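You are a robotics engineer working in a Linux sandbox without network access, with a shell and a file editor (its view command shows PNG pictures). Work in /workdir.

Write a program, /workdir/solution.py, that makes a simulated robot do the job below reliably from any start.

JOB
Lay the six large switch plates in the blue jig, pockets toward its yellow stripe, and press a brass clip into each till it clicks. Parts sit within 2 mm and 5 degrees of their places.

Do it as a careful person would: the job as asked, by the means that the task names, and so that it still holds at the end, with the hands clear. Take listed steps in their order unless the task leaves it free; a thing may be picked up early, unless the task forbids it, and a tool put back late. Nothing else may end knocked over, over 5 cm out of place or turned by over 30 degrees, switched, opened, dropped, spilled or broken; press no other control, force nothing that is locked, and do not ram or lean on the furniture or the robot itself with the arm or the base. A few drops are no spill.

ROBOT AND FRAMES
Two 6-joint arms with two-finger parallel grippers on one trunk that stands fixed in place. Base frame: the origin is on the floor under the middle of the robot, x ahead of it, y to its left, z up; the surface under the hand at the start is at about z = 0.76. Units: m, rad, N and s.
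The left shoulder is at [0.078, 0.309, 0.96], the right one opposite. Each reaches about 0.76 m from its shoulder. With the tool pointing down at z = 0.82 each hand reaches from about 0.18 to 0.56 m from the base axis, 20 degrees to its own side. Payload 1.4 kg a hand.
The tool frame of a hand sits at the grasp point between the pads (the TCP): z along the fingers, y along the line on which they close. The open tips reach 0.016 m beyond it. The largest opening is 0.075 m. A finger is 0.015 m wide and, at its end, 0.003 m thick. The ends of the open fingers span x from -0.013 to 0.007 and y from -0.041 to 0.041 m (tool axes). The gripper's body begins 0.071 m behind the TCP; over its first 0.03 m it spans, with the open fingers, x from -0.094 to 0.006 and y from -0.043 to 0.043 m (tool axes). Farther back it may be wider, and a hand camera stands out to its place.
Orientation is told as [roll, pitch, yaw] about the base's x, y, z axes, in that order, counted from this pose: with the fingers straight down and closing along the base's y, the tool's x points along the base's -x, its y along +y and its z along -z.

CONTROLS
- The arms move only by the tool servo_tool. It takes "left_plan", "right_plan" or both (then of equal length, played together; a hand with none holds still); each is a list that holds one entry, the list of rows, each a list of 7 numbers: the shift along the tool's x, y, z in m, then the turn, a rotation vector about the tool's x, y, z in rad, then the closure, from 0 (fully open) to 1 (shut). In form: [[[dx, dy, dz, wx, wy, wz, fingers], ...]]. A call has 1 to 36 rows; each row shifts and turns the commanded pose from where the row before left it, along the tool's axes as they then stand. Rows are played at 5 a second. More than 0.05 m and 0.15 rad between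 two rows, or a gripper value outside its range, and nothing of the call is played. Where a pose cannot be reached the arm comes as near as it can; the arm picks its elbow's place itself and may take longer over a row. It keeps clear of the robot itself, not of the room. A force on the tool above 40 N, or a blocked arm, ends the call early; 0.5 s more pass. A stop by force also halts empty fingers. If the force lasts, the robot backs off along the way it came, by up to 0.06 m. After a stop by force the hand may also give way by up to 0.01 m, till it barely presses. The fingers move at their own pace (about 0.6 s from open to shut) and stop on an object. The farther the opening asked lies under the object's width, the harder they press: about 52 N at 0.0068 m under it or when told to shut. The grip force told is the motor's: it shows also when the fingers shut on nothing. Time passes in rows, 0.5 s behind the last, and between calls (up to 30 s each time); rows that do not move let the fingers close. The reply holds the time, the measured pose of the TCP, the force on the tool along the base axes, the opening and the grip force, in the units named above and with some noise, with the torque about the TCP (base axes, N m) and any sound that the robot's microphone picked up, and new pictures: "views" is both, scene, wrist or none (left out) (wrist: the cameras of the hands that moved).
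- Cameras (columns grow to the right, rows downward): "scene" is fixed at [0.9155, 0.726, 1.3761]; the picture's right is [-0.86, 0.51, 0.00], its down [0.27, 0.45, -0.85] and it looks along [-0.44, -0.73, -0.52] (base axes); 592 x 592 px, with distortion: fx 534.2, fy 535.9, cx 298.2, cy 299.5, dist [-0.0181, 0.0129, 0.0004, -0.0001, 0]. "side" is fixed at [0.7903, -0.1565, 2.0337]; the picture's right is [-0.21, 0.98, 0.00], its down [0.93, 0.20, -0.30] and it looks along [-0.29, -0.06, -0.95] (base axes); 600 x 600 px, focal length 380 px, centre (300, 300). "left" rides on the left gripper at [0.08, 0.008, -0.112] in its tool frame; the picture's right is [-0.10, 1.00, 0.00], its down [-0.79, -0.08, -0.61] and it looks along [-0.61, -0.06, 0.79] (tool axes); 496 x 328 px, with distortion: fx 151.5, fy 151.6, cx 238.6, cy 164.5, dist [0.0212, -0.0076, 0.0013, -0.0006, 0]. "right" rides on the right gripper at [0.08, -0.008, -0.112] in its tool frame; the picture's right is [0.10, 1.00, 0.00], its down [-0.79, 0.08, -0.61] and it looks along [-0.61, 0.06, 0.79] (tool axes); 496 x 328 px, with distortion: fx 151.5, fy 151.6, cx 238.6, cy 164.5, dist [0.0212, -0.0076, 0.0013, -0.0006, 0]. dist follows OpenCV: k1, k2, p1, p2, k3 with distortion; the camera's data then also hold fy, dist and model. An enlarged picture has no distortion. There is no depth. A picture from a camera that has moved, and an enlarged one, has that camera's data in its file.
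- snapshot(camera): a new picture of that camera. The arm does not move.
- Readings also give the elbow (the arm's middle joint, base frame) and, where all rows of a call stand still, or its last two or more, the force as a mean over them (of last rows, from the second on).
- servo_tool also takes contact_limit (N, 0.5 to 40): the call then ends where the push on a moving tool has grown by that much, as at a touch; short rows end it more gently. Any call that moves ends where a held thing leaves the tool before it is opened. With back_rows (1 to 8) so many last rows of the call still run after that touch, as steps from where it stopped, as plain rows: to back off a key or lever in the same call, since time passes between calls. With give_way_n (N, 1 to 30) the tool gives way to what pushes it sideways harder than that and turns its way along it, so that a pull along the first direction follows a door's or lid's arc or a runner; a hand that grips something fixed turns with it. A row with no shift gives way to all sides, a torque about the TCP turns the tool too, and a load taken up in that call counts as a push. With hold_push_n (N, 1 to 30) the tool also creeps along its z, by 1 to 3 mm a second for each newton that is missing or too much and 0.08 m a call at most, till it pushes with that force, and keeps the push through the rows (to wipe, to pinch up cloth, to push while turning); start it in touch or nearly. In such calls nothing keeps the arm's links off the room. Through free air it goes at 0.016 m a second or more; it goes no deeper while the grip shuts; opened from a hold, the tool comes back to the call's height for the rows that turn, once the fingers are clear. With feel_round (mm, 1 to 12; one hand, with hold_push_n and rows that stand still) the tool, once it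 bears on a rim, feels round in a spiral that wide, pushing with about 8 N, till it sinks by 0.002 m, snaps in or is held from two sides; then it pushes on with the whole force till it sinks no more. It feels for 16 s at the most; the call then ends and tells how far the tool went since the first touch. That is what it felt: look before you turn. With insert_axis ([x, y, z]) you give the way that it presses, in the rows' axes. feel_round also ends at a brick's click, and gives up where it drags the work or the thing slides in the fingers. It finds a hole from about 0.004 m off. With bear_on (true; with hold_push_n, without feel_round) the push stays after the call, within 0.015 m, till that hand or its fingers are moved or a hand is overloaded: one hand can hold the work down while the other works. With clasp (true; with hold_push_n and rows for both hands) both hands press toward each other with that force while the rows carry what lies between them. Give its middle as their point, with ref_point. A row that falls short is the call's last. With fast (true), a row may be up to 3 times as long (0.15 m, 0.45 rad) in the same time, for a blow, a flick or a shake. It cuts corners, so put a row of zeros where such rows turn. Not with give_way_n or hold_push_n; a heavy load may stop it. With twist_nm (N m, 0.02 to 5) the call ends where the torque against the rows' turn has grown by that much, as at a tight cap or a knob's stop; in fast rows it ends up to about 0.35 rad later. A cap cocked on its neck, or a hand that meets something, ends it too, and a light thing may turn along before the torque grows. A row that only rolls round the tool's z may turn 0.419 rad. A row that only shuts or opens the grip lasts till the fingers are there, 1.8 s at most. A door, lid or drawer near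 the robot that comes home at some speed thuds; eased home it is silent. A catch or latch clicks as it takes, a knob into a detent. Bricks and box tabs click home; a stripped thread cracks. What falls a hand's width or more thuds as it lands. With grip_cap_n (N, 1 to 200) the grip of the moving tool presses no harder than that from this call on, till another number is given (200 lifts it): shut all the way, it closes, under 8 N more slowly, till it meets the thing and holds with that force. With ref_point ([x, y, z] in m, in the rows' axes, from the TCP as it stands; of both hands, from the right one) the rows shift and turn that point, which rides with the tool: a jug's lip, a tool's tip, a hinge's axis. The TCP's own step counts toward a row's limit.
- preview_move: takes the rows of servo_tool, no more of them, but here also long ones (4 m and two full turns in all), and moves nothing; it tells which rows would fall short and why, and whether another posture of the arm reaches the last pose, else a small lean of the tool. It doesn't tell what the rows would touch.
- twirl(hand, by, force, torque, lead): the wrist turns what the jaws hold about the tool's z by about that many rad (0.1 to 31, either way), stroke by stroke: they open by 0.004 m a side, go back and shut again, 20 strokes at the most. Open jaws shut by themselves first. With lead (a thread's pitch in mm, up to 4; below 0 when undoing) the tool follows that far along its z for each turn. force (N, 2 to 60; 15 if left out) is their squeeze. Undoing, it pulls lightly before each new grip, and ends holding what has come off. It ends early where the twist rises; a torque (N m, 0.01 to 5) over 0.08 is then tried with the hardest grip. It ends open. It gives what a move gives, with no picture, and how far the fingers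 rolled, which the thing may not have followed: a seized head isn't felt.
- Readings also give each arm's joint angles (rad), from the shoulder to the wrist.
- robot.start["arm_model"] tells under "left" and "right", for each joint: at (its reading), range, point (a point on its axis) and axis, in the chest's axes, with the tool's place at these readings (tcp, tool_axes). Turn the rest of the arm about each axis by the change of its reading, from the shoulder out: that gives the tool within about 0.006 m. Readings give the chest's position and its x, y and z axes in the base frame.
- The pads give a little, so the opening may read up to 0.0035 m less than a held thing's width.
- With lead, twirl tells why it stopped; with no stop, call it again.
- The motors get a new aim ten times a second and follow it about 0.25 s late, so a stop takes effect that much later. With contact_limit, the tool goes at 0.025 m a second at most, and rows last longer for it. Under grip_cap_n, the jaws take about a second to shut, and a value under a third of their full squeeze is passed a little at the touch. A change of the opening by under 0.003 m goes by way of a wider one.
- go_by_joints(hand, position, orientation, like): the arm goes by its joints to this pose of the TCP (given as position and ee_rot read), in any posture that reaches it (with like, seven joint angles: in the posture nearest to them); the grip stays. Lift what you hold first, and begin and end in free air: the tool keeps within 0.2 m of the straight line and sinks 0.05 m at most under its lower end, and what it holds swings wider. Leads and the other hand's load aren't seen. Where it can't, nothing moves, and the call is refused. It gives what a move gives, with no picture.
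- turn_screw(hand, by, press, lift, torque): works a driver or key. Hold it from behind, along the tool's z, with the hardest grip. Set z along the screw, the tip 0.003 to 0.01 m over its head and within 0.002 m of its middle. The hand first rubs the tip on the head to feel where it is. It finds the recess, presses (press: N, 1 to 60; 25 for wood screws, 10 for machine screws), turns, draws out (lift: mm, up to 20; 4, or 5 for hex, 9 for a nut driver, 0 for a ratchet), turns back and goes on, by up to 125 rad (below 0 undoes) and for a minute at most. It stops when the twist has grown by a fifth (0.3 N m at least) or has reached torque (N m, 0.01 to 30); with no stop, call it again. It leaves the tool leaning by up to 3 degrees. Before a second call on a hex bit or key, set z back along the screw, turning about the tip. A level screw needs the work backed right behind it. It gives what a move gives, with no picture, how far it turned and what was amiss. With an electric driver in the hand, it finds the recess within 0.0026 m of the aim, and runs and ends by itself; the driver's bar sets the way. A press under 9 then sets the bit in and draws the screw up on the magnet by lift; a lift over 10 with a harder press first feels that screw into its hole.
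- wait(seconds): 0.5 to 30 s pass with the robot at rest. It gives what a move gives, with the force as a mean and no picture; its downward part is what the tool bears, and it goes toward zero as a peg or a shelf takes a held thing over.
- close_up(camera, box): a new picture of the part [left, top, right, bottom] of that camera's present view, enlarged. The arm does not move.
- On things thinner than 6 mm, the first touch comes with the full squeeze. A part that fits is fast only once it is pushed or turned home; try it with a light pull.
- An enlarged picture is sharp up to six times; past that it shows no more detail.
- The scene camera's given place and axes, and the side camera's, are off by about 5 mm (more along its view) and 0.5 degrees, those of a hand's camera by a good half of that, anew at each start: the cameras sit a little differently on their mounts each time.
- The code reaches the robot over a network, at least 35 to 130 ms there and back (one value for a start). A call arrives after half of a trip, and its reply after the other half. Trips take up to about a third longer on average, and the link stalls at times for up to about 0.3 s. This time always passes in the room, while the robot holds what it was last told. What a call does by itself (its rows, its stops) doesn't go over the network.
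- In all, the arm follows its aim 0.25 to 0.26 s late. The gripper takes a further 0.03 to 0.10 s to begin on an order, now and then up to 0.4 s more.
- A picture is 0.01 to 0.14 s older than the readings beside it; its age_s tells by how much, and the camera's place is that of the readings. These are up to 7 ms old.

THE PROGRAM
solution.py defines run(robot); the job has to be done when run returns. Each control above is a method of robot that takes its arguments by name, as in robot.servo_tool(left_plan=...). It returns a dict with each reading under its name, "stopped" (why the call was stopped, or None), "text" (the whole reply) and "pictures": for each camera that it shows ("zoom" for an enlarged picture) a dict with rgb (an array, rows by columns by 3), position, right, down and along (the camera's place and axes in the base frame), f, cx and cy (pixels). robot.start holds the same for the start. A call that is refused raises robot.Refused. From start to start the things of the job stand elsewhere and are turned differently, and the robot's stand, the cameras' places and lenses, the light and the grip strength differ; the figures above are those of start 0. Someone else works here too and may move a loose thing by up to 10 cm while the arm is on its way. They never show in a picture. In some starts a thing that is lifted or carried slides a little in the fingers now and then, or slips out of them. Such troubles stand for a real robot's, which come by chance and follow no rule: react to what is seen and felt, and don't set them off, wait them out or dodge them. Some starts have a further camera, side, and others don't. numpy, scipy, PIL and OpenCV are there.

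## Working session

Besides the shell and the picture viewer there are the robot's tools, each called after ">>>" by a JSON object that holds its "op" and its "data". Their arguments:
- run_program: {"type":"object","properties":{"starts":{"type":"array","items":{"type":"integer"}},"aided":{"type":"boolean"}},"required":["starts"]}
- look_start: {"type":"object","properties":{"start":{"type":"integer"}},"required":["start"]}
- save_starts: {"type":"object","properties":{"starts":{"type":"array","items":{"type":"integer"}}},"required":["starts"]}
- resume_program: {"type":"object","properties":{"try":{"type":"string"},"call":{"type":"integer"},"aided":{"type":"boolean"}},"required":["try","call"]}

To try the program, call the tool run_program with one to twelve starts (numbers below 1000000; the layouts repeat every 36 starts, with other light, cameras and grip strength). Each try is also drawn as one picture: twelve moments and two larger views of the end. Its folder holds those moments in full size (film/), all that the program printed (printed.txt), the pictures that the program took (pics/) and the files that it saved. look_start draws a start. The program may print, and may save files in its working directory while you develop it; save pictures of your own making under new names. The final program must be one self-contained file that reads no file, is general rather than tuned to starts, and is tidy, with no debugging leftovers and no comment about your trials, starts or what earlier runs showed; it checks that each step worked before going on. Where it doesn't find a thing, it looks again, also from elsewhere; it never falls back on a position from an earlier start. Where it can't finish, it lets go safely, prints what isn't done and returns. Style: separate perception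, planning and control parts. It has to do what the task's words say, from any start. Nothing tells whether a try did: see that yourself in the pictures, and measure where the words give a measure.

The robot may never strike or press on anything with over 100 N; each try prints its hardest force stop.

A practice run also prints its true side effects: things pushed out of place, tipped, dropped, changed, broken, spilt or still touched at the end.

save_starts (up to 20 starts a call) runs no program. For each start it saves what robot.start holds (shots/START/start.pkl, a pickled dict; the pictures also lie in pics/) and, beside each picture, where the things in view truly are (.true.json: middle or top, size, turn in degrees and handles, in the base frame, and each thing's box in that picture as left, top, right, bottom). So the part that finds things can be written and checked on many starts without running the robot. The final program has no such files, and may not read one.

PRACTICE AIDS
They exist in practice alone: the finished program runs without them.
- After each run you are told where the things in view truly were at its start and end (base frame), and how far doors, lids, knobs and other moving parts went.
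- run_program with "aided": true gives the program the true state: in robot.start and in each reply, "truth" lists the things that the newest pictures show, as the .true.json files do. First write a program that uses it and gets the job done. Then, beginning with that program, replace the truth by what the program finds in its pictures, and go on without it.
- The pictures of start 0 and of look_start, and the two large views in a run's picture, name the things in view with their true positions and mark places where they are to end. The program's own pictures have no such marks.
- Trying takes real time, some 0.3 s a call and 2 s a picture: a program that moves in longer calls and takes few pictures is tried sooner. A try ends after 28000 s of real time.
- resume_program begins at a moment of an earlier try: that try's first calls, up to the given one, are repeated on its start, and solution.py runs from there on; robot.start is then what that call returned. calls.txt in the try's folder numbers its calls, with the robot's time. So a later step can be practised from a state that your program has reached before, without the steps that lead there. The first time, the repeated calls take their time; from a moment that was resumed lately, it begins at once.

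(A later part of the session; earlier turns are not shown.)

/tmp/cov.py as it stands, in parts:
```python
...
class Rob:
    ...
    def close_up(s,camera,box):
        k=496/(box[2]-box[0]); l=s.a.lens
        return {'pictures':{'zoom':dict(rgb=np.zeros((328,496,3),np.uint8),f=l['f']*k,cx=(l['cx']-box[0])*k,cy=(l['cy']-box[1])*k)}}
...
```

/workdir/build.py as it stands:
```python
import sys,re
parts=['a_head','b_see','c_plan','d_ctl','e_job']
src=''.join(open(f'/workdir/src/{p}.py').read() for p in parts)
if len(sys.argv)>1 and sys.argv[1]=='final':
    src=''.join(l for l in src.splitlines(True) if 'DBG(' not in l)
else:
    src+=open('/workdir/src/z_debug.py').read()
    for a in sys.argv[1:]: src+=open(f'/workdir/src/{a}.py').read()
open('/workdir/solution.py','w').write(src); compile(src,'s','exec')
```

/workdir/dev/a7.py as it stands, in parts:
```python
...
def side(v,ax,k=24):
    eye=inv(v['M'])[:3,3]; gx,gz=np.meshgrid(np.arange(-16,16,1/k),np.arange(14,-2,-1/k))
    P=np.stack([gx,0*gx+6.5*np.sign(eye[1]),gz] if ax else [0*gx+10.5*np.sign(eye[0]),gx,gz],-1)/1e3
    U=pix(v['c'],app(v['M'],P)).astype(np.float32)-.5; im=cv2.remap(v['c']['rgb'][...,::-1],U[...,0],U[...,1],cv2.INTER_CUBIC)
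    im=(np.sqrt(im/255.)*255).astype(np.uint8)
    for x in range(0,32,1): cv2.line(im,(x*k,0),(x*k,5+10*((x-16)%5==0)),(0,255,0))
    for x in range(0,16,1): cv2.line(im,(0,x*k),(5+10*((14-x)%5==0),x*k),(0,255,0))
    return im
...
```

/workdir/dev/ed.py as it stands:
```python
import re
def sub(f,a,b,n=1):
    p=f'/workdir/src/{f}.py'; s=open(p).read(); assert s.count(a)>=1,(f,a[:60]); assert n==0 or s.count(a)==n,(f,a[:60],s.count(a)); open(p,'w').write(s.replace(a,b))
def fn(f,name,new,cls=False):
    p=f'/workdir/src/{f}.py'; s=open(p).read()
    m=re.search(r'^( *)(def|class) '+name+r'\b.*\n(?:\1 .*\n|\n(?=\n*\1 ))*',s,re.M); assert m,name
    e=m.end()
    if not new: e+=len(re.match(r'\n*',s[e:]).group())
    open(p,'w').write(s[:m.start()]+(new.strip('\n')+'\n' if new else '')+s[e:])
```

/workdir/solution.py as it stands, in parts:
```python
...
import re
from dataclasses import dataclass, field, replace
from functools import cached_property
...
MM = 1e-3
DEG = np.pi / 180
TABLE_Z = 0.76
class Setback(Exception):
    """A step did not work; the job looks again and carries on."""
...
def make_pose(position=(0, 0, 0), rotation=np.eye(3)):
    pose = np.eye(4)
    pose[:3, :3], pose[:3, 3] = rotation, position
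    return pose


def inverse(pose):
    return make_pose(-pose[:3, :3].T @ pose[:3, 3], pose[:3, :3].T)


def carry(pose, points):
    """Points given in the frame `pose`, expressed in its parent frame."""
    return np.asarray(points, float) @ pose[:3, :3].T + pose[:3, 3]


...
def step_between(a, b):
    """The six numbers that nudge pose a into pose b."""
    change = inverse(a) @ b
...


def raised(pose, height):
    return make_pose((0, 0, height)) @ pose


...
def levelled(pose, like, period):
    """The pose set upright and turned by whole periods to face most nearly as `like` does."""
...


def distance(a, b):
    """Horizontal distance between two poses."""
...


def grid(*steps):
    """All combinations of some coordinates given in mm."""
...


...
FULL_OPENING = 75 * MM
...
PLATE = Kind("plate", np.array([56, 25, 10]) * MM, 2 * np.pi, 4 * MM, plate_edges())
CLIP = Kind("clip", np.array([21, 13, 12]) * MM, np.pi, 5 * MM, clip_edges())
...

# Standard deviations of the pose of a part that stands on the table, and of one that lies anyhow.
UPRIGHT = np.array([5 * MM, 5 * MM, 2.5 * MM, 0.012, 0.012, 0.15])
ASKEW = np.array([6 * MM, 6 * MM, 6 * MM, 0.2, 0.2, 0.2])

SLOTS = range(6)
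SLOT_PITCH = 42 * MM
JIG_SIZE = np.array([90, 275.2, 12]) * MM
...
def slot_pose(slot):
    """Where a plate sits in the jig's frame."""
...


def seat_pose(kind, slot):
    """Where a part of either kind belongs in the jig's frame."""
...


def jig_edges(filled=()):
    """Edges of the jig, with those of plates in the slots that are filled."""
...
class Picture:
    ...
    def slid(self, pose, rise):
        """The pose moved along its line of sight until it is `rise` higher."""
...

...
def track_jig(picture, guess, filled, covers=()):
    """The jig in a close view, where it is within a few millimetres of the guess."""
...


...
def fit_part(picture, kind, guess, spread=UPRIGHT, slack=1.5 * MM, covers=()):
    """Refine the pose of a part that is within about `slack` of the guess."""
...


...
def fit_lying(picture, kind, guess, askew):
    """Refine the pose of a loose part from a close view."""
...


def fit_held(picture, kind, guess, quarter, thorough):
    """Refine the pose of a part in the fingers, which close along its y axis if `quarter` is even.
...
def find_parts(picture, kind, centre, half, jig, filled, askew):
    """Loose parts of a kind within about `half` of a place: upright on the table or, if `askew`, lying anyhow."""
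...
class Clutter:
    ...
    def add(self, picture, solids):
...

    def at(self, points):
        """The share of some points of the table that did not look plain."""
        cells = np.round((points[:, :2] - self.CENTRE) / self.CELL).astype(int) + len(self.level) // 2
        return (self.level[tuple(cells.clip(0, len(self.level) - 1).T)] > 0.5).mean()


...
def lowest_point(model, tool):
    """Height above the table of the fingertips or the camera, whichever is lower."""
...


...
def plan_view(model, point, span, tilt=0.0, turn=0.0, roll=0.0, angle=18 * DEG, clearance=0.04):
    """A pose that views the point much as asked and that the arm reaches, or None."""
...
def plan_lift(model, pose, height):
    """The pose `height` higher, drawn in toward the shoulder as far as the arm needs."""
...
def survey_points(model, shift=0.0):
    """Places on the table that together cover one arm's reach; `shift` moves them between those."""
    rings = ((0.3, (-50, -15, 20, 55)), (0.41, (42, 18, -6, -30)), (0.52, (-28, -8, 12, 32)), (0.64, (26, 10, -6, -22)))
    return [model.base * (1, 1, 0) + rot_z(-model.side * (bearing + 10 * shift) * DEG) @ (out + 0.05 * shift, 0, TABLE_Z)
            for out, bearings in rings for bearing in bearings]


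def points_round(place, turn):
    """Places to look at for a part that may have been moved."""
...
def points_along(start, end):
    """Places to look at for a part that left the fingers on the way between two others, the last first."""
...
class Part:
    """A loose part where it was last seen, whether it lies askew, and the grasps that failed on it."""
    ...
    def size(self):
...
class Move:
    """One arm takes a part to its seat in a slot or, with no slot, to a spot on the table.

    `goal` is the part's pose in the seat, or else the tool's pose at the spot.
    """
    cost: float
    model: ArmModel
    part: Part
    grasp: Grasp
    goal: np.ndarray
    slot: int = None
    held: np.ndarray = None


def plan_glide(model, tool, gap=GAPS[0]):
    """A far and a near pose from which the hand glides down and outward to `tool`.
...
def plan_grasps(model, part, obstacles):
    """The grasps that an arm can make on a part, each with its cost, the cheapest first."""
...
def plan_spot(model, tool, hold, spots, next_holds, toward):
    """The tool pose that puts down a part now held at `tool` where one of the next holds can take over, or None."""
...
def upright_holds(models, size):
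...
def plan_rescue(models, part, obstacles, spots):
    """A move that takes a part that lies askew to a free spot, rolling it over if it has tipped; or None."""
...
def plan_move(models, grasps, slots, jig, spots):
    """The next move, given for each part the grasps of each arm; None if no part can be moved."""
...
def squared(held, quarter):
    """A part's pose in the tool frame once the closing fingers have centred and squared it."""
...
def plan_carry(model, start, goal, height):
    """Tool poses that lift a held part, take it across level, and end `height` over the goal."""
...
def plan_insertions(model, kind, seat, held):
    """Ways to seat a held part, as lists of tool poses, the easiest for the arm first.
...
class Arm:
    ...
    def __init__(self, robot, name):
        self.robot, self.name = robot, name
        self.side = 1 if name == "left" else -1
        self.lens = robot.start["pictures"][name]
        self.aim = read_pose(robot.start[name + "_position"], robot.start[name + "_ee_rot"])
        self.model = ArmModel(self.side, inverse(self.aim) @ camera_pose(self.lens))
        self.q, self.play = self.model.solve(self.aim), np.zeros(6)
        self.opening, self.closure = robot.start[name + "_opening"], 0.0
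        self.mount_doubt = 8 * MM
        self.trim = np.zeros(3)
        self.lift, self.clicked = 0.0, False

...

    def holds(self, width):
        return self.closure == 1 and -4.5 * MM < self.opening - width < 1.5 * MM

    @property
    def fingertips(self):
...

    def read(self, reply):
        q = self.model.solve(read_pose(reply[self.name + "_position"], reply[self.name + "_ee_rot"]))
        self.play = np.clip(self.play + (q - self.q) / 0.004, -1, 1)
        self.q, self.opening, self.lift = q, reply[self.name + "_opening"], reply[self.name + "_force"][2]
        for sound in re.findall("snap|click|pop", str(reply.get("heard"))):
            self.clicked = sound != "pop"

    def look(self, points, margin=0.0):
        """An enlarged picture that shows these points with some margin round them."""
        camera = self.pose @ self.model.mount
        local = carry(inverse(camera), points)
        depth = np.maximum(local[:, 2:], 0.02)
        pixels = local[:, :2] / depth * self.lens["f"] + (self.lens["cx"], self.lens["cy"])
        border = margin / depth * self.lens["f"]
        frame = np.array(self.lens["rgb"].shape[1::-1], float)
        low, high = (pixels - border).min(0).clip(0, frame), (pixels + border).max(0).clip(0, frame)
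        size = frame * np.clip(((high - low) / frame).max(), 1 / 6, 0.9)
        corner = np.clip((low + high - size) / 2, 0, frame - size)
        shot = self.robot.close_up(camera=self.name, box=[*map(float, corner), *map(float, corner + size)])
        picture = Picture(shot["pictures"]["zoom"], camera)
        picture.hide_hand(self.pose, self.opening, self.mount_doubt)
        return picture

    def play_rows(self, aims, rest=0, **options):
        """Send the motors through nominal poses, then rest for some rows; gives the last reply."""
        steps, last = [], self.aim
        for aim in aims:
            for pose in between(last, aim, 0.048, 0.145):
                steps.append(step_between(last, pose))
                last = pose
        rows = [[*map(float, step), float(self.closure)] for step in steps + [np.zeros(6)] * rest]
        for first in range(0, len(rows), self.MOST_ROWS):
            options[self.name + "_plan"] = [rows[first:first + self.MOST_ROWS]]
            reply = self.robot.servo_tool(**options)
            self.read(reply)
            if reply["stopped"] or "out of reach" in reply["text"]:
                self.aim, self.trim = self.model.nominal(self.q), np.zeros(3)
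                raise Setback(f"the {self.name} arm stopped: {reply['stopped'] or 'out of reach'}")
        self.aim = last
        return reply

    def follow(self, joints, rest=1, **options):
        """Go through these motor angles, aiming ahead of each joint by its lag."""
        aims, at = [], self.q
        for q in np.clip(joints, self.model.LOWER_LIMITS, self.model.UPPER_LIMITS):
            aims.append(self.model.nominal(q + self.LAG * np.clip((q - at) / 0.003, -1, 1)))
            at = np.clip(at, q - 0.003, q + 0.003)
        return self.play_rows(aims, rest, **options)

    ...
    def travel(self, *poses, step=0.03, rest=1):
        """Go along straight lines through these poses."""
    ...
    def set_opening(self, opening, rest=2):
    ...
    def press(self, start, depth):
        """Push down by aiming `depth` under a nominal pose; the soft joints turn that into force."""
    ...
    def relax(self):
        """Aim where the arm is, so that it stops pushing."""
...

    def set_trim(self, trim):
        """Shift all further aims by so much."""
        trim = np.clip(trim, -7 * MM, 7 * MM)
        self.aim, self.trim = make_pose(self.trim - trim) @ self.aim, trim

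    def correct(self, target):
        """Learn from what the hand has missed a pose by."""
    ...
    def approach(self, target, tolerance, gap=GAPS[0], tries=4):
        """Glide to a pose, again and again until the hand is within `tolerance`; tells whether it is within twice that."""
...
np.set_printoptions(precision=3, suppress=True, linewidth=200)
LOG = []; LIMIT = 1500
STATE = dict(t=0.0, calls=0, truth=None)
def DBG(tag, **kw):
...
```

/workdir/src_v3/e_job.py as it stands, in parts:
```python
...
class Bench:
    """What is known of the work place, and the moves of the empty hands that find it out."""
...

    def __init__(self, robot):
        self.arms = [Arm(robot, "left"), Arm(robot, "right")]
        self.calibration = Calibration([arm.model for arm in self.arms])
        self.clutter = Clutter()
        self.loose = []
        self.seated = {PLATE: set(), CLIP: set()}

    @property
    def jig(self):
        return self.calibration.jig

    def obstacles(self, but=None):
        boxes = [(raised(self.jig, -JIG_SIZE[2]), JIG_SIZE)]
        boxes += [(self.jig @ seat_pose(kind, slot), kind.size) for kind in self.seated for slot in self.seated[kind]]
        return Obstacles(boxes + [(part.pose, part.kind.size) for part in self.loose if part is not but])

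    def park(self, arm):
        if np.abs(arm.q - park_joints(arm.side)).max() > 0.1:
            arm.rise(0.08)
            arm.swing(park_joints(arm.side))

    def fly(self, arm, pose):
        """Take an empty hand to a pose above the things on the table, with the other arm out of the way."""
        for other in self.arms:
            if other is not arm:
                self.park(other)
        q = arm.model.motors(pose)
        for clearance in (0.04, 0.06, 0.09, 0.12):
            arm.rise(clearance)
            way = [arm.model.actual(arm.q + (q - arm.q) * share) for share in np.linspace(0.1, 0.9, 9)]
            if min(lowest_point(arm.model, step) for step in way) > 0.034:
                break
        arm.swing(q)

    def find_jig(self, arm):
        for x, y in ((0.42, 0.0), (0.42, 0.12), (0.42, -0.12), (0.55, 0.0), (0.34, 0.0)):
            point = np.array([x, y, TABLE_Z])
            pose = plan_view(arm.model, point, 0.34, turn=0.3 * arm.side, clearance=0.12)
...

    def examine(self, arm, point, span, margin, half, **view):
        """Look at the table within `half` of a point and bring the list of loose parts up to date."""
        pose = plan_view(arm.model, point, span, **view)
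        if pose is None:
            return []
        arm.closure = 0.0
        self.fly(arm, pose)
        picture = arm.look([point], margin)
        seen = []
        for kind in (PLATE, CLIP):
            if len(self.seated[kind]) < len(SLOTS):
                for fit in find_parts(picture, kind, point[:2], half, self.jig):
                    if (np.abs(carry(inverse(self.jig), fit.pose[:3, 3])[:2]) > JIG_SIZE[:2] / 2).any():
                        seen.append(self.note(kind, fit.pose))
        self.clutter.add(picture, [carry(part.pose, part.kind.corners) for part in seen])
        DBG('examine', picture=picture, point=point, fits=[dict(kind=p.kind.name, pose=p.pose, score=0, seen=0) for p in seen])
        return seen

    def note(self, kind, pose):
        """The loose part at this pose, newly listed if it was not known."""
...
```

```bash
cd /workdir && cat > /tmp/e5.py <<'EOF'
exec(open('/workdir/dev/ed.py').read())
sub('c_plan','(-50, -15, 20, 55)','(-50, -18, 14, 45)')
# ---------------- control
sub('d_ctl','self.lift, self.clicked = 0.0, False','self.lift, self.clicks = 0.0, 0')
sub('d_ctl','''            self.clicked = sound != "pop"
''','''            self.clicks += -1 if sound == "pop" else 1
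''')
sub('d_ctl','''    def holds(self, width):
        return self.closure == 1 and -4.5 * MM < self.opening - width < 1.5 * MM
''','''    @property
    def holding(self):
        return self.closure == 1 and self.opening > 6 * MM

    def holds(self, width):
        return self.holding and -4.5 * MM < self.opening - width < 1.5 * MM
''')
sub('d_ctl','''    def read(self, reply):''','''    def call(self, control, **arguments):
        try:
            return control(**arguments)
        except self.robot.Refused as refusal:
            raise Setback(f"the robot refused: {refusal}") from refusal

    def read(self, reply):''')
sub('d_ctl','self.robot.close_up(camera=self.name,','self.call(self.robot.close_up, camera=self.name,')
sub('d_ctl','self.robot.servo_tool(**options)','self.call(self.robot.servo_tool, **options)')
sub('d_ctl','''    def play_rows(self, aims, rest=0, **options):
        """Send the motors through nominal poses, then rest for some rows; gives the last reply."""''','''    def play_rows(self, aims, rest=0):
        """Send the motors through nominal poses, then rest for some rows."""''')
sub('d_ctl','''            options[self.name + "_plan"] = [rows[first:first + self.MOST_ROWS]]
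            reply = self.call(self.robot.servo_tool, **options)
''','''            reply = self.call(self.robot.servo_tool, **{self.name + "_plan": [rows[first:first + self.MOST_ROWS]]})
''')
sub('d_ctl','''        self.aim = last
        return reply
''','''        self.aim = last
''')
sub('d_ctl','def follow(self, joints, rest=1, **options):','def follow(self, joints, rest=1):')
sub('d_ctl','return self.play_rows(aims, rest, **options)','self.play_rows(aims, rest)')
sub('d_ctl','''    def set_trim(self, trim):''','''    def withdraw(self, gap):
        """Glide up from beside a part."""
        self.travel(*plan_glide(self.model, self.pose, gap)[::-1], step=5 * MM, rest=0)

    def release(self):
        self.relax()
        self.set_opening(self.opening + 12 * MM)
        self.withdraw(3 * MM)

    def set_trim(self, trim):''')
# ---------------- job
s=open('/workdir/src/e_job.py').read()
s=s[:s.index('    def examine(')]+'''    def note(self, kind, fit):
        """Bring the list of loose parts up to date with a fit; gives the part, or None if it is fast in a seat."""
        if kind is CLIP and self.clicks > len(self.seated[CLIP]):
            for slot in self.open_slots(CLIP):
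                if distance(fit.pose, self.jig @ seat_pose(CLIP, slot)) < 6 * MM:
                    self.seated[CLIP].add(slot)
                    return None
        part = next((p for p in self.loose if p.kind is kind and distance(p.pose, fit.pose) < 0.9 * kind.size[1]), None)
        if part is None:
            part = Part(kind, fit.pose)
            self.loose.append(part)
        part.pose, part.askew = fit.pose if fit.askew else levelled(fit.pose, part.pose, kind.period), fit.askew
        return part

    def view(self, arm, point, span, margin, **view):
        """A picture of a place from `span` away, or None if the arm has no way to take it."""
        pose = plan_view(arm.model, point, span, **view)
        if pose is None:
            return None
        arm.closure = 0.0
        self.fly(arm, pose)
        return arm.look([point], margin)

    def examine(self, arm, point, close=False, askew=None, **view):
        """Look at the table round a point and give the loose parts there; those of the kind `askew` may lie anyhow."""
        point = np.r_[point[0], np.clip(point[1], self.jig[1, 3] - self.WIDTH, self.jig[1, 3] + self.WIDTH), TABLE_Z]
        span, margin, half = (0.22, 0.055, 0.05) if close else (0.3, 0.09, 0.14)
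        picture = self.view(arm, point, span, margin, **view)
        if picture is None:
            return []
        seen = [self.note(kind, fit) for kind, filled in self.seated.items() if len(filled) < len(SLOTS)
                for fit in find_parts(picture, kind, point[:2], half, self.jig, filled, kind is askew)]
        seen = list(filter(None, seen))
        self.clutter.add(picture, [carry(part.pose, part.kind.corners) for part in seen])
        DBG('examine', picture=picture, point=point, askew=askew, close=close, seated={k.name: set(v) for k, v in self.seated.items()}, fits=[dict(kind=p.kind.name, pose=p.pose, score=p.askew, seen=0) for p in seen])
        return seen

    def survey(self):
        for arm in reversed(self.arms):
            for point in survey_points(arm.model):
                self.examine(arm, point)

    def search(self, kind, points, askew, attempt):
        """Look at some places until no part of a kind is missing; each attempt does so from another side."""
        for point in points:
            self.examine(self.nearest_arm(point), point, askew=kind if askew else None, turn=0.4 * ((attempt + 1) % 3 - 1))
            if self.missing(kind) <= 0:
                return

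    def search_everywhere(self, kind, askew, attempt):
        points = list(carry(self.jig, grid([0], (-100, 0, 100), [0])))
        points += [point for arm in self.arms for point in survey_points(arm.model, (attempt + 2) % 3 - 1)]
        self.search(kind, points, askew, attempt)

    def sits(self, picture, kind, slot):
        """Tell whether a picture shows a part in its seat."""
        seat = seat_pose(kind, slot)
        clips = [carry(self.jig @ seat_pose(CLIP, other), CLIP.corners) for other in self.seated[CLIP]]
        jig = track_jig(picture, self.jig, self.seated[PLATE], clips + [carry(self.jig @ seat, kind.corners)])
        fit = fit_part(picture, kind, jig.pose @ seat, SEATED, covers=clips if kind is PLATE else ())
        off = step_between(jig.pose @ seat, fit.pose)
        DBG('inspect', picture=picture, fit=fit, kind=kind, off=off * 1e3, slot=slot)
        if kind is CLIP:
            return fit.score > 0.35 and np.abs(off[:2]).max() < 3 * MM
        return fit.score > 0.55 and (np.abs(off) < (2 * MM, 2 * MM, 2.5 * MM, 0.06, 0.035, 0.06)).all()

    def check(self, slot, kinds):
        """Those of some kinds that are not seen in a slot, neither from one side nor from another."""
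        point = carry(self.jig @ slot_pose(slot), (0, 0, PLATE.size[2]))
        for turn in (0.0, 0.6, -0.6):
            picture = self.view(self.nearest_arm(point), point, 0.2, 0.05, turn=turn) if kinds else None
            kinds = [kind for kind in kinds if picture is None or not self.sits(picture, kind, slot)]
        return kinds

    def audit(self):
        """Look at all that has been seated, and strike off what is not in place."""
        for slot in SLOTS:
            for kind in self.check(slot, [kind for kind in self.seated if slot in self.seated[kind]]):
                print(f"The {kind.name} of slot {slot + 1} is not in its seat.")
                self.seated[kind].remove(slot)


class Handling:
    """The steps by which an arm makes one move."""

    CARRY_HEIGHT = {PLATE: 0.03, CLIP: 0.036}
    SEAT_SLACK = {PLATE: 1.5 * MM, CLIP: 2.2 * MM}

    # How much lower the motors tell the fingertips to be while these rest on something.
    FLEX = 1.0 * MM

    def __init__(self, bench, arm, move):
        self.bench, self.arm, self.move = bench, arm, move
        self.part, self.kind, self.grasp = move.part, move.part.kind, move.grasp
        self.clicks = arm.clicks
        self.held = None

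    @property
    def clicked(self):
        return self.arm.clicks > self.clicks

    def hover(self):
        """Bring the open hand over the part and take a last look at it; gives the picture."""
        arm, part, grasp = self.arm, self.part, self.grasp
        arm.closure = 1 - min((grasp.width + 2 * grasp.gap) / FULL_OPENING, 1)
        hover = plan_glide(arm.model, part.foot @ grasp.hold)[0]
        self.bench.fly(arm, plan_lift(arm.model, plan_glide(arm.model, hover)[0], 5 * MM))
        arm.travel(hover, step=6 * MM)
        arm.correct(hover)
        picture = arm.look(carry(part.pose, self.kind.corners), 0.01)
        fit = fit_lying(picture, self.kind, part.pose, part.askew)
        DBG('hover', picture=picture, fit=fit, kind=self.kind, was=part.pose, askew=part.askew)
        if fit.score < 0.45:
            raise Setback(f"the {self.kind.name} is not under the hand")
        part.pose = fit.pose if part.askew else levelled(fit.pose, part.pose, self.kind.period)
        return picture

    def reach(self, tool, tolerance):
        """Bring the open fingers down beside the part, to within `tolerance` of the right height."""
        sideways = min(self.grasp.gap / 2, 2.5 * MM)
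        if not self.arm.approach(tool, (sideways, sideways, tolerance), self.grasp.gap, 5):
            raise Setback(f"the fingers do not get down beside the {self.kind.name}")

    def feel_floor(self):
        """Rest the open fingers on the table beside the part; gives how much higher than expected that is."""
        arm, tool = self.arm, self.part.pose @ self.grasp.hold
        self.reach(tool, 3 * MM)
        arm.travel(raised(tool, -self.grasp.height - 8 * MM), step=3 * MM)
        rise = arm.fingertips[:, 2].min() + self.FLEX - self.part.pose[2, 3]
        DBG('floor', kind=self.kind, rise=rise, z=self.part.pose[2, 3], lift=arm.lift, name=arm.name, tilt=self.grasp.tilt, tool=arm.pose)
        arm.travel(plan_glide(arm.model, tool, self.grasp.gap)[1], step=6 * MM, rest=0)
        if abs(rise) > 6 * MM:
            raise Setback(f"the {self.kind.name} does not stand free on the table")
        return rise

    def pick(self):
        """Take hold of a part that stands on the table, at a well known height."""
        arm, part = self.arm, self.part
        picture = self.hover()
        part.pose = picture.slid(part.pose, self.feel_floor())
        self.reach(part.pose @ self.grasp.hold, 0.9 * MM if self.move.slot is not None else 2 * MM)
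        arm.set_opening(0, rest=3)
        self.held = squared(inverse(arm.pose) @ part.pose, self.grasp.quarter)
        DBG('grip', miss=(part.pose @ self.grasp.hold - arm.pose)[:3, 3], opening=arm.opening, width=self.grasp.width)
        if not arm.holds(self.grasp.width):
            raise Setback(f"the fingers did not close on the {self.kind.name}")

    def pick_askew(self):
        """Take hold of a part that lies anyhow, as deep as the fingers get."""
        arm, before = self.arm, self.part.pose
        foot = self.part.foot
        self.hover()
        tool = self.part.pose @ inverse(before) @ foot @ self.grasp.hold
        self.reach(raised(tool, 7 * MM), 2 * MM)
        arm.travel(raised(tool, -1 * MM), step=2 * MM)
        arm.set_opening(0, rest=3)
        DBG('grip', miss=(tool - arm.pose)[:3, 3], opening=arm.opening, width=self.grasp.width)
        if not arm.holding:
            raise Setback(f"the fingers did not close on the {self.kind.name}")

    def bring(self, tool, foot_z):
        """Carry the held part across to over a tool pose at which its foot would be at `foot_z`."""
        arm = self.arm
        height = max(TABLE_Z + self.CARRY_HEIGHT[self.kind] - foot_z, arm.pose[2, 3] + 0.02 - tool[2, 3])
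        arm.travel(*plan_carry(arm.model, arm.pose, tool, height))
        if not arm.holding:
            raise Setback(f"the {self.kind.name} has left the fingers")

    def put_down(self, tool):
        """Lower the held part until it rests on the table, and let go."""
        arm = self.arm
        self.bring(tool, TABLE_Z)
        arm.travel(raised(tool, 6 * MM), step=5 * MM, rest=0)
        arm.travel(raised(tool, -9 * MM), step=2.5 * MM)
        DBG('putdown', z=arm.pose[2, 3] - tool[2, 3], lift=arm.lift)
        if arm.pose[2, 3] > tool[2, 3] + 7 * MM:
            self.bench.clutter.mark(tool)
            raise Setback(f"something is in the way under the {self.kind.name}")
        arm.release()

    def put_aside(self):
        """Put the held part on a free spot, to take hold of it anew."""
        arm, part = self.arm, self.part
        arm.relax()
        hold = self.grasp.hold if self.held is None else inverse(self.held)
        goal = plan_spot(arm.model, arm.pose, hold, self.bench.free_spots(self.kind),
                         upright_holds([arm.model], part.size), arm.pose[:3, 3])
        self.put_down(part.foot @ hold if goal is None else goal)

    def measure(self, thorough):
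        """From one picture, find how the part lies in the fingers; gives the pose of its seat."""
        bench, arm, kind = self.bench, self.arm, self.kind
        if not arm.holds(self.grasp.width):
            raise Setback(f"the {kind.name} is not square in the fingers")
        slot = carry(bench.jig @ slot_pose(self.move.slot), PLATE.corners)
        picture = arm.look(np.r_[slot, carry(arm.pose @ self.held, kind.corners)], 0.018)
        fit = fit_held(picture, kind, arm.pose @ self.held, self.grasp.quarter, thorough)
        DBG('held', picture=picture, fit=fit, kind=kind, was=arm.pose @ self.held, tool=arm.pose)
        self.held = inverse(arm.pose) @ fit.pose
        jig = track_jig(picture, bench.jig, bench.seated[PLATE], [carry(fit.pose, kind.corners)])
        DBG('track', picture=picture, fit=jig, edges=jig_edges(bench.seated[PLATE]), was=bench.jig)
        return jig.pose @ inverse(bench.jig) @ self.move.goal

    def work_in(self, way):
        """Take the held part along a way into its seat; tells whether it has gone in."""
        arm = self.arm
        arm.approach(way[0], (1.5 * MM, 1.5 * MM, 2 * MM))
        arm.travel(*way[1:], step=2.5 * MM)
        seat = self.measure(thorough=False)
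        off = step_between(seat, arm.pose @ self.held)
        DBG('inserted', kind=self.kind, off=off * 1e3, lift=arm.lift, clicked=self.clicked, slot=self.move.slot)
        return np.abs(off[:2]).max() < self.SEAT_SLACK[self.kind] and off[2] < self.kind.seat_depth - 1.2 * MM

    def press_home(self):
        """Push the clip down ever harder until it clicks."""
        arm = self.arm
        arm.relax()
        start = arm.aim
        for depth in np.arange(10, 35, 6) * MM:
            if self.clicked or arm.lift > 30:
                break
            arm.press(start, depth)
            DBG('press', depth=depth, lift=arm.lift, z=arm.pose[2, 3], clicked=self.clicked)

    def insert(self):
        """Carry the held part to its seat, work it in, and let go."""
        arm, goal = self.arm, self.move.goal
        self.bring(goal @ inverse(self.held), goal[2, 3])
        for attempt in range(4):
            ways = plan_insertions(arm.model, self.kind, self.measure(thorough=True), self.held)
            if not ways:
                break
            way = ways[attempt // 2 % len(ways)]
            if self.work_in(way):
                if self.kind is PLATE:
                    return arm.release()
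                self.press_home()
            arm.relax()
            arm.play_rows([], rest=1)
            if self.kind is CLIP and self.clicked:
                return arm.release()
            arm.travel(plan_lift(arm.model, arm.pose, 0.008), plan_glide(arm.model, way[0])[0], step=4 * MM)
        raise Setback(f"the {self.kind.name} does not go into its seat")

    def confirm_seated(self):
        bench, arm, kind, slot = self.bench, self.arm, self.kind, self.move.slot
        arm.closure = 0.0
        arm.travel(plan_lift(arm.model, arm.pose, 0.02))
        picture = arm.look(carry(bench.jig @ slot_pose(slot), PLATE.corners), 0.02)
        if not bench.sits(picture, kind, slot) and bench.check(slot, [kind]):
            raise Setback(f"the {kind.name} does not sit in its seat")
        bench.seated[kind].add(slot)

    def make(self):
        part = self.part
        part.failed.append((self.arm.side, self.grasp.quarter))
        if part.askew:
            self.pick_askew()
        else:
            self.pick()
        self.bench.loose.remove(part)
        if self.move.slot is None:
            self.put_down(self.move.goal)
        else:
            self.insert()
            self.confirm_seated()

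    def abandon(self):
        """After a setback, put down what the hand still holds and take the hand clear."""
        arm = self.arm
        for _ in range(3):
            if not arm.holding or self.clicked and self.kind is CLIP:
                break
            with suppress(Setback):
                self.put_aside()
        if arm.holding:
            arm.release()
        elif lowest_point(arm.model, arm.pose) < 0.03:
            arm.withdraw(3 * MM)


class Job:
    """Chooses the moves, and finds the parts again when one of them goes wrong."""

    def __init__(self, robot):
        self.bench = Bench(robot)
        self.arm_of = {arm.model: arm for arm in self.bench.arms}
        self.trail = []
        self.setbacks = 0
        self.mishandled = set()

    def report(self, setback):
        self.setbacks += 1
        DBG('setback', text=str(setback))
        print(f"Setback: {setback}.")

    def insist(self, step):
        for _ in range(2):
            try:
                return step()
            except Setback as setback:
                self.report(setback)
        return step()

    def plan(self, kind):
        """The next move: parts that lie askew come first, since they may be in the way."""
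        bench, models = self.bench, list(self.arm_of)
        parts = sorted((part for part in bench.loose if part.kind is kind), key=lambda part: len(part.failed))
        spots = bench.free_spots(kind)
        for part in parts:
            move = part.askew and len(part.failed) < 6 and plan_rescue(models, part, bench.obstacles(but=part), spots)
            if move:
                return move
        grasps = {part: {model: plan_grasps(model, part, bench.obstacles(but=part)) for model in models}
                  for part in parts if not part.askew}
        return plan_move(models, grasps, bench.open_slots(kind), bench.jig, spots)

    def confirm(self, arm, part):
        """Look closely at a part; tells whether it and its neighbours lie as they were known."""
        bench, before, askew, count = self.bench, part.pose, part.askew, len(self.bench.loose)
        doubtful = part.kind if askew or part.failed else None
        for turn in np.roll((0.0, 0.5, -0.5), len(part.failed))[:2]:
            if part in bench.examine(arm, before[:3, 3], True, doubtful, turn=turn, angle=20 * DEG):
                change = step_between(before, part.pose)
                still = np.abs(change[:3]).max() < 7 * MM and np.abs(change[3:]).max() < 0.2
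                return still and part.askew == askew and count == len(bench.loose)
        bench.loose.remove(part)
        self.trail = [before[:3, 3]] + points_round(before[:3, 3], self.setbacks)
        raise Setback(f"a {part.kind.name} is no longer where it was")

    def make(self, move):
        arm, part = self.arm_of[move.model], move.part
        DBG('move', kind=part.kind, arm=arm.name, grasp=(move.grasp.quarter, move.grasp.tilt, move.grasp.ahead, move.grasp.gap), cost=move.cost, slot=move.slot, pose=part.pose, goal=move.goal, askew=part.askew)
        handling = Handling(self.bench, arm, move)
        try:
            handling.make()
        except Setback:
            self.mishandled.add(part.kind)
            if arm.holding and part in self.bench.loose:
                self.bench.loose.remove(part)
            handling.abandon()
            raise
        finally:
            if part not in self.bench.loose and move.slot not in self.bench.seated[part.kind]:
                hand = arm.pose[:3, 3]
                self.trail = points_along(part.pose[:3, 3], hand) + points_round(hand, self.setbacks)

    def place_all(self, kind):
        bench, searches = self.bench, 0
        for _ in range(70):
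            if not bench.open_slots(kind):
                return
            try:
                if self.trail:
                    trail, self.trail = self.trail, []
                    bench.search(kind, trail, kind in self.mishandled, self.setbacks)
                    continue
                move = self.plan(kind)
                if move is None or bench.missing(kind) > 0 and not searches:
                    if searches == 3:
                        return
                    searches += 1
                    bench.search_everywhere(kind, kind in self.mishandled or searches > 1, searches)
                elif self.confirm(self.arm_of[move.model], move.part):
                    self.make(move)
            except Setback as setback:
                self.report(setback)

    def work(self):
        bench = self.bench
        self.insist(bench.calibrate)
        self.insist(bench.survey)
        for _ in range(2):
            for kind in (PLATE, CLIP):
                self.place_all(kind)
            self.insist(bench.audit)
            if not bench.undone():
                break
            self.mishandled = {PLATE, CLIP}

    def finish(self):
        """Take both hands clear, and tell what is not done."""
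        for arm in self.bench.arms:
            with suppress(Setback):
                self.insist(lambda: self.bench.park(arm))
        undone = self.bench.undone()
        print("Not done: " + "; ".join(undone) + "." if undone else "All six plates are in the jig with their clips clicked in.")


def run(robot):
    job = Job(robot)
    try:
        job.work()
    except Setback as setback:
        print(f"Giving up: {setback}.")
    finally:
        job.finish()
'''
open('/workdir/src/e_job.py','w').write(s)
sub('a_head','from dataclasses','from contextlib import suppress\nfrom dataclasses')
sub('e_job','''    def __init__(self, robot):
        self.arms = [''','''    # How far to each side of the jig the hands look for parts.
    WIDTH = 0.56

    def __init__(self, robot):
        self.arms = [''')
sub('e_job','''    def obstacles(self, but=None):
        boxes = [(raised(self.jig, -JIG_SIZE[2]), JIG_SIZE)]
''','''    @property
    def clicks(self):
        return sum(arm.clicks for arm in self.arms)

    def open_slots(self, kind):
        """The slots that are ready for a part of this kind."""
        return [slot for slot in (SLOTS if kind is PLATE else sorted(self.seated[PLATE])) if slot not in self.seated[kind]]

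    def missing(self, kind):
        return len(SLOTS) - len(self.seated[kind]) - sum(part.kind is kind for part in self.loose)

    def undone(self):
        return [f"slot {slot + 1} lacks its {kind.name}" for kind in self.seated for slot in SLOTS if slot not in self.seated[kind]]

    def nearest_arm(self, point):
        return min(self.arms, key=lambda arm: np.linalg.norm(point - arm.model.base))

    def free_spots(self, kind):
        return free_spots(kind, self.obstacles(), self.clutter, self.jig)

    def obstacles(self, but=None):
        boxes = [(make_pose((0, 0, TABLE_Z - 0.1)), np.array([4, 4, 0.1])), (raised(self.jig, -JIG_SIZE[2]), JIG_SIZE)]
''')
sub('e_job','''    def park(self, arm):
''','''    def park(self, arm):
        if arm.holding:
            arm.release()
''')
sub('b_see','''ASKEW = np.array([6 * MM, 6 * MM, 6 * MM, 0.2, 0.2, 0.2])
''','''ASKEW = np.array([6 * MM, 6 * MM, 6 * MM, 0.2, 0.2, 0.2])
SEATED = np.array([2 * MM, 2 * MM, 1 * MM, 0.08, 0.05, 0.05])
''')
sub('b_see','of a part that stands on the table, and of one that lies anyhow.','of a part that stands on the table, lies anyhow, or should be in its seat.')
sub('b_see','''    def at(self, points):''','''    def mark(self, pose):
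        """Note that something lies under a pose."""
        row, column = np.round((pose[:2, 3] - self.CENTRE) / self.CELL).astype(int) + len(self.level) // 2
        cv2.circle(self.level, (int(column), int(row)), int(0.03 / self.CELL), 1.0, -1)

    def at(self, points):''')
sub('c_plan','''    slot: int = None
    held: np.ndarray = None
''','''    slot: int = None
''')
sub('z_debug','LIMIT = 1500','LIMIT = 2200')
EOF
python3 /tmp/e5.py && python3 build.py && python3 -m pyflakes solution.py 2>&1 | head; cat > src/x5.py <<'EOF'

# ---- deliberate drops (development only)
import random
_bring = Handling.bring
_rng = random.Random(); _drops = []
def _dropping(self, tool, foot_z):
    arm = self.arm
    if not _drops: _rng.seed(int(abs(arm.q).sum() * 1e6)); _drops.append(None)
    if self.move.slot is not None and _drops.count(self.kind) < 2 and len(self.bench.seated[self.kind]) >= 2 and _rng.random() < 0.6:
        _drops.append(self.kind)
        way = plan_carry(arm.model, arm.pose, tool, TABLE_Z + self.CARRY_HEIGHT[self.kind] - foot_z)
        k = max(1, len(way) - _rng.randrange(0, 5))
        arm.travel(*way[:k], rest=0)
        DBG('drop', kind=self.kind, pose=arm.pose @ self.held)
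        arm.closure = 1 - (self.grasp.width + 8 * MM) / FULL_OPENING
        arm.travel(*(way[k:k + 3] or way[-1:]))
        raise Setback('dropped on purpose')
    _bring(self, tool, foot_z)
Handling.bring = _dropping
EOF
cat /tmp/simplan.py | head -50
```

```text
python3.13: No module named pyflakes
exec(open('/workdir/dev/lib.py').read())
import time
st=pickle.load(open('shots/0/start.pkl','rb')); JT=pickle.load(open('dev/jigtrue.pkl','rb'))
class R: start=st
for s in map(int,sys.argv[1:]):
    job=Job(R); b=job.bench; b.calibration.jig=make_pose((*JT[s],0.772)); t0=time.time()
    b.clutter.level[:]=0; b.clutter.level[int((JT[s][0]+0.07-0.45)/0.002)+275:]=1
    for t in TR[s]:
        if 'large' in t['name'] or 'brass' in t['name']:
            b.loose.append(Part(PLATE if 'large' in t['name'] else CLIP,make_pose((*t['centre'][:2],0.76),rot_z(t['yaw']*DEG))))
    out=[]
    for kind in (PLATE,CLIP):
        for n in range(20):
            if len(b.seated[kind])==6: break
            m=job.plan(kind)
            if m is None: out.append('NONE'); break
            g=m.grasp; out.append('%s%s%s%s%s'%('RL'[m.model.side>0],g.quarter,'t%d'%round(g.tilt/DEG) if g.tilt else '','!%.0f'%m.cost if m.cost>3.5 else '','>%d'%m.slot if m.slot is not None else '>s'))
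            if m.slot is None: m.part.pose=m.goal
            else: b.loose.remove(m.part); b.seated[kind].add(m.slot)
        out.append('|')
    print(s,len(out)-2,'%.0fs'%(time.time()-t0),' '.join(out),flush=True)
```

```bash
cd /workdir && ls && wc -l src/*.py && cat build.py && cat src/a_head.py
```

```text
build.py
dev
kin0.py
mont.py
pics
runs
shots
solution.py
src
src_v1
src_v2
src_v3
start0
   214 src/a_head.py
   618 src/b_see.py
   364 src/c_plan.py
   174 src/d_ctl.py
   553 src/e_job.py
    22 src/x1.py
    71 src/x2.py
    18 src/x3.py
    21 src/x4.py
    19 src/x5.py
    36 src/z_debug.py
  2110 total
import sys,re
parts=['a_head','b_see','c_plan','d_ctl','e_job']
src=''.join(open(f'/workdir/src/{p}.py').read() for p in parts)
if len(sys.argv)>1 and sys.argv[1]=='final':
    src=''.join(l for l in src.splitlines(True) if 'DBG(' not in l)
else:
    src+=open('/workdir/src/z_debug.py').read()
    for a in sys.argv[1:]: src+=open(f'/workdir/src/{a}.py').read()
open('/workdir/solution.py','w').write(src); compile(src,'s','exec')
"""Lay six switch plates in the blue jig and click a brass clip into each.

The file has five parts: geometry and the arm model, perception, planning,
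control of one arm, and the job itself.  Poses are 4 x 4 matrices in the base
frame.  A part's frame has its origin in the middle of its foot and x along its
length (on a plate: toward the pocket).  The jig's frame has its origin in the
middle of its top face and x toward the stripe.
"""
import itertools
import re
from contextlib import suppress
from dataclasses import dataclass, field, replace
from functools import cached_property

import cv2
import numpy as np
from scipy import fft
from scipy.optimize import least_squares, linear_sum_assignment
from scipy.spatial.transform import Rotation

MM = 1e-3
DEG = np.pi / 180
TABLE_Z = 0.76


class Setback(Exception):
    """A step did not work; the job looks again and carries on."""


# ======================================================================
# Geometry and the arm model
# ======================================================================

def rot_x(angle):
    c, s = np.cos(angle), np.sin(angle)
    return np.array([[1, 0, 0], [0, c, -s], [0, s, c]])


def rot_y(angle):
    c, s = np.cos(angle), np.sin(angle)
    return np.array([[c, 0, s], [0, 1, 0], [-s, 0, c]])


def rot_z(angle):
    c, s = np.cos(angle), np.sin(angle)
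    return np.array([[c, -s, 0], [s, c, 0], [0, 0, 1]])


def make_pose(position=(0, 0, 0), rotation=np.eye(3)):
    pose = np.eye(4)
    pose[:3, :3], pose[:3, 3] = rotation, position
    return pose


def inverse(pose):
    return make_pose(-pose[:3, :3].T @ pose[:3, 3], pose[:3, :3].T)


def carry(pose, points):
    """Points given in the frame `pose`, expressed in its parent frame."""
    return np.asarray(points, float) @ pose[:3, :3].T + pose[:3, 3]


def nudged(pose, step):
    """The pose after a shift and a turn (six numbers) along its own axes."""
    step = np.asarray(step, float)
    return pose @ make_pose(step[:3], Rotation.from_rotvec(step[3:]).as_matrix())


def step_between(a, b):
    """The six numbers that nudge pose a into pose b."""
    change = inverse(a) @ b
    return np.r_[change[:3, 3], Rotation.from_matrix(change[:3, :3]).as_rotvec()]


def raised(pose, height):
    return make_pose((0, 0, height)) @ pose


def yaw_of(pose):
    return np.arctan2(pose[1, 0], pose[0, 0])


def lean_of(pose):
    return np.arccos(np.clip(pose[2, 2], -1, 1))


def wrapped(angle, period=2 * np.pi):
    return (angle + period / 2) % period - period / 2


def lying_frame(pose, size):
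    """The frame of the face that a box lies on, and the box's size along that frame's axes."""
    turns = [rot_x(quarter * np.pi / 2) for quarter in range(4)] + [rot_y(np.pi / 2), rot_y(-np.pi / 2)]
    turn = max(turns, key=lambda turn: pose[2, :3] @ turn[:, 2])
    turned = np.abs(turn.T) @ size
    return pose @ make_pose((0, 0, size[2] / 2), turn) @ make_pose((0, 0, -turned[2] / 2)), turned


def levelled(pose, like, period):
    """The pose set upright and turned by whole periods to face most nearly as `like` does."""
    return make_pose(pose[:3, 3], rot_z(yaw_of(like) + wrapped(yaw_of(pose) - yaw_of(like), period)))


def distance(a, b):
    """Horizontal distance between two poses."""
    return np.hypot(*(a[:2, 3] - b[:2, 3]))


def grid(*steps):
    """All combinations of some coordinates given in mm."""
    return np.array(list(itertools.product(*steps))) * MM


def box_corners(half_x, half_y, bottom, top):
    return np.array(list(itertools.product((-half_x, half_x), (-half_y, half_y), (bottom, top))))


POINTING_DOWN = np.diag([-1.0, 1.0, -1.0])
TIP_Z = 16 * MM
TIP_FRONT, TIP_BACK = 7 * MM, -4.5 * MM
FULL_OPENING = 75 * MM

# Sections of a finger along the tool's z: (z, thickness, x of its back edge).
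FINGER_SECTIONS = np.array([(16, 3, -4.5), (8, 4, -13), (-12, 7, -30), (-48, 24, -65), (-72, 26, -90)]) * MM


def hand_rotation(yaw, tilt=0.0, roll=0.0):
    """Tool axes for a hand that faces `yaw` and whose fingers lean forward by `tilt`."""
    return rot_z(yaw) @ rot_y(-tilt) @ rot_x(roll) @ POINTING_DOWN


class ArmModel:
    """Kinematics of one arm.

    The joints are base, shoulder, elbow, wrist pitch, wrist roll and spin; at
    zero the upper arm is upright and the tool points down.  `nominal` is the
    pose that the motors report, `actual` the one that calibration expects.
    """

    RADIAL, UPPER, FORE, WRIST = 0.02, 0.264, np.array([0.245, 0, 0.06]), 0.074
    TOOL = np.array([-0.044, 0, -0.1663])
    LOWER_LIMITS = np.array([-2.0, -1.0, -1.04, -2.6, -1.4, -1.98])
    UPPER_LIMITS = np.array([2.0, 1.95, 1.2, -0.09, 1.4, 1.98])

    # Errors: joint offsets, camera mount, sag per unit of load, backlash, and the base's place.
    TYPICAL = np.r_[np.zeros(12), 0, 0.012, 0.005, 0.17, 0.16, 0,
                    -0.003, -0.001, -0.0003, -0.0007, -0.002, -0.0013, np.zeros(3)]
    SPREAD = np.r_[0.008, 0.02, 0.02, 0.05, 0.04, 0.04, [3 * MM] * 3, [0.005] * 3,
                   1e-4, 0.004, 0.006, 0.03, 0.05, 1e-4, [0.001] * 6, 10 * MM, 10 * MM, 5 * MM]

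    def __init__(self, side, mount):
        self.side = side
        self.base = np.array([0.06, 0.3 * side, 0.96])
        self.stated_mount = mount
        self.errors = self.TYPICAL.copy()

    @property
    def mount(self):
        """The camera's pose in the tool frame."""
        return nudged(self.stated_mount, self.errors[6:12])

    def nominal(self, q):
        turn = rot_z(q[0])
        place = self.base + turn @ (self.RADIAL, 0, 0)
        for angle, link in zip(q[1:4], ((0, 0, self.UPPER), self.FORE, (0, 0, -self.WRIST))):
            turn = turn @ rot_y(angle)
            place = place + turn @ link
        turn = turn @ rot_x(q[4]) @ rot_z(q[5])
        return make_pose(place + turn @ self.TOOL, turn @ POINTING_DOWN)

    def solve(self, pose):
        """Joints with this nominal pose; beyond reach, those of the stretched arm."""
        turn = pose[:3, :3] @ POINTING_DOWN
        wrist = pose[:3, 3] - turn @ self.TOOL - self.base
        base = np.arctan2(wrist[1], wrist[0])
        hand = rot_z(-base) @ turn
        pitch = np.arctan2(hand[0, 2], hand[2, 2])
        out = np.hypot(wrist[0], wrist[1]) - self.RADIAL + self.WRIST * np.sin(pitch)
        up = wrist[2] + self.WRIST * np.cos(pitch)
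        a, b = self.UPPER, np.linalg.norm(self.FORE)
        bend = np.arccos(np.clip((out ** 2 + up ** 2 - a ** 2 - b ** 2) / (2 * a * b), -1, 1))
        shoulder = np.arctan2(out, up) - np.arctan2(b * np.sin(bend), a + b * np.cos(bend))
        elbow = bend - np.arctan2(self.FORE[0], self.FORE[2])
        return np.array([base, shoulder, elbow, pitch - shoulder - elbow,
                         -np.arcsin(hand[1, 2]), np.arctan2(hand[1, 0], hand[1, 1])])

    def loads(self, q):
        """Rough gravity torque on each joint, in kg m."""
        pitch = rot_y(q[1] + q[2] + q[3])
        hand = pitch @ rot_x(q[4]) @ rot_z(q[5]) @ (-0.005, 0, -0.05)
        wrist = hand[0] - self.WRIST * pitch[0, 2]
        fore = 2 * (rot_y(q[1] + q[2]) @ self.FORE)[0] + wrist
        return np.array([0, 3 * self.UPPER * np.sin(q[1]) + fore, fore, wrist, -hand[1] * pitch[2, 2], 0])

    def deviation(self, q, play):
        return self.errors[:6] + self.errors[12:18] * self.loads(q) + self.errors[18:24] * play

    def actual(self, q, play=0.0):
        """`play` tells for each joint which way it moved last, from -1 to 1."""
        return make_pose(self.errors[24:]) @ self.nominal(q + self.deviation(q, play))

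    def motors(self, pose, play=0.0):
        """Motor angles that put the tool at this actual pose."""
        true = self.solve(make_pose(-self.errors[24:]) @ pose)
        return true - self.deviation(true - self.deviation(true, play), play)

    def slack(self, pose):
        """How far (rad) the tightest joint is inside its limits; below 0 if out of reach."""
        q = self.motors(pose)
        return np.minimum(q - self.LOWER_LIMITS, self.UPPER_LIMITS - q).min()

    def bearing(self, point):
        return np.arctan2(point[1] - self.base[1], point[0] - self.base[0])
```

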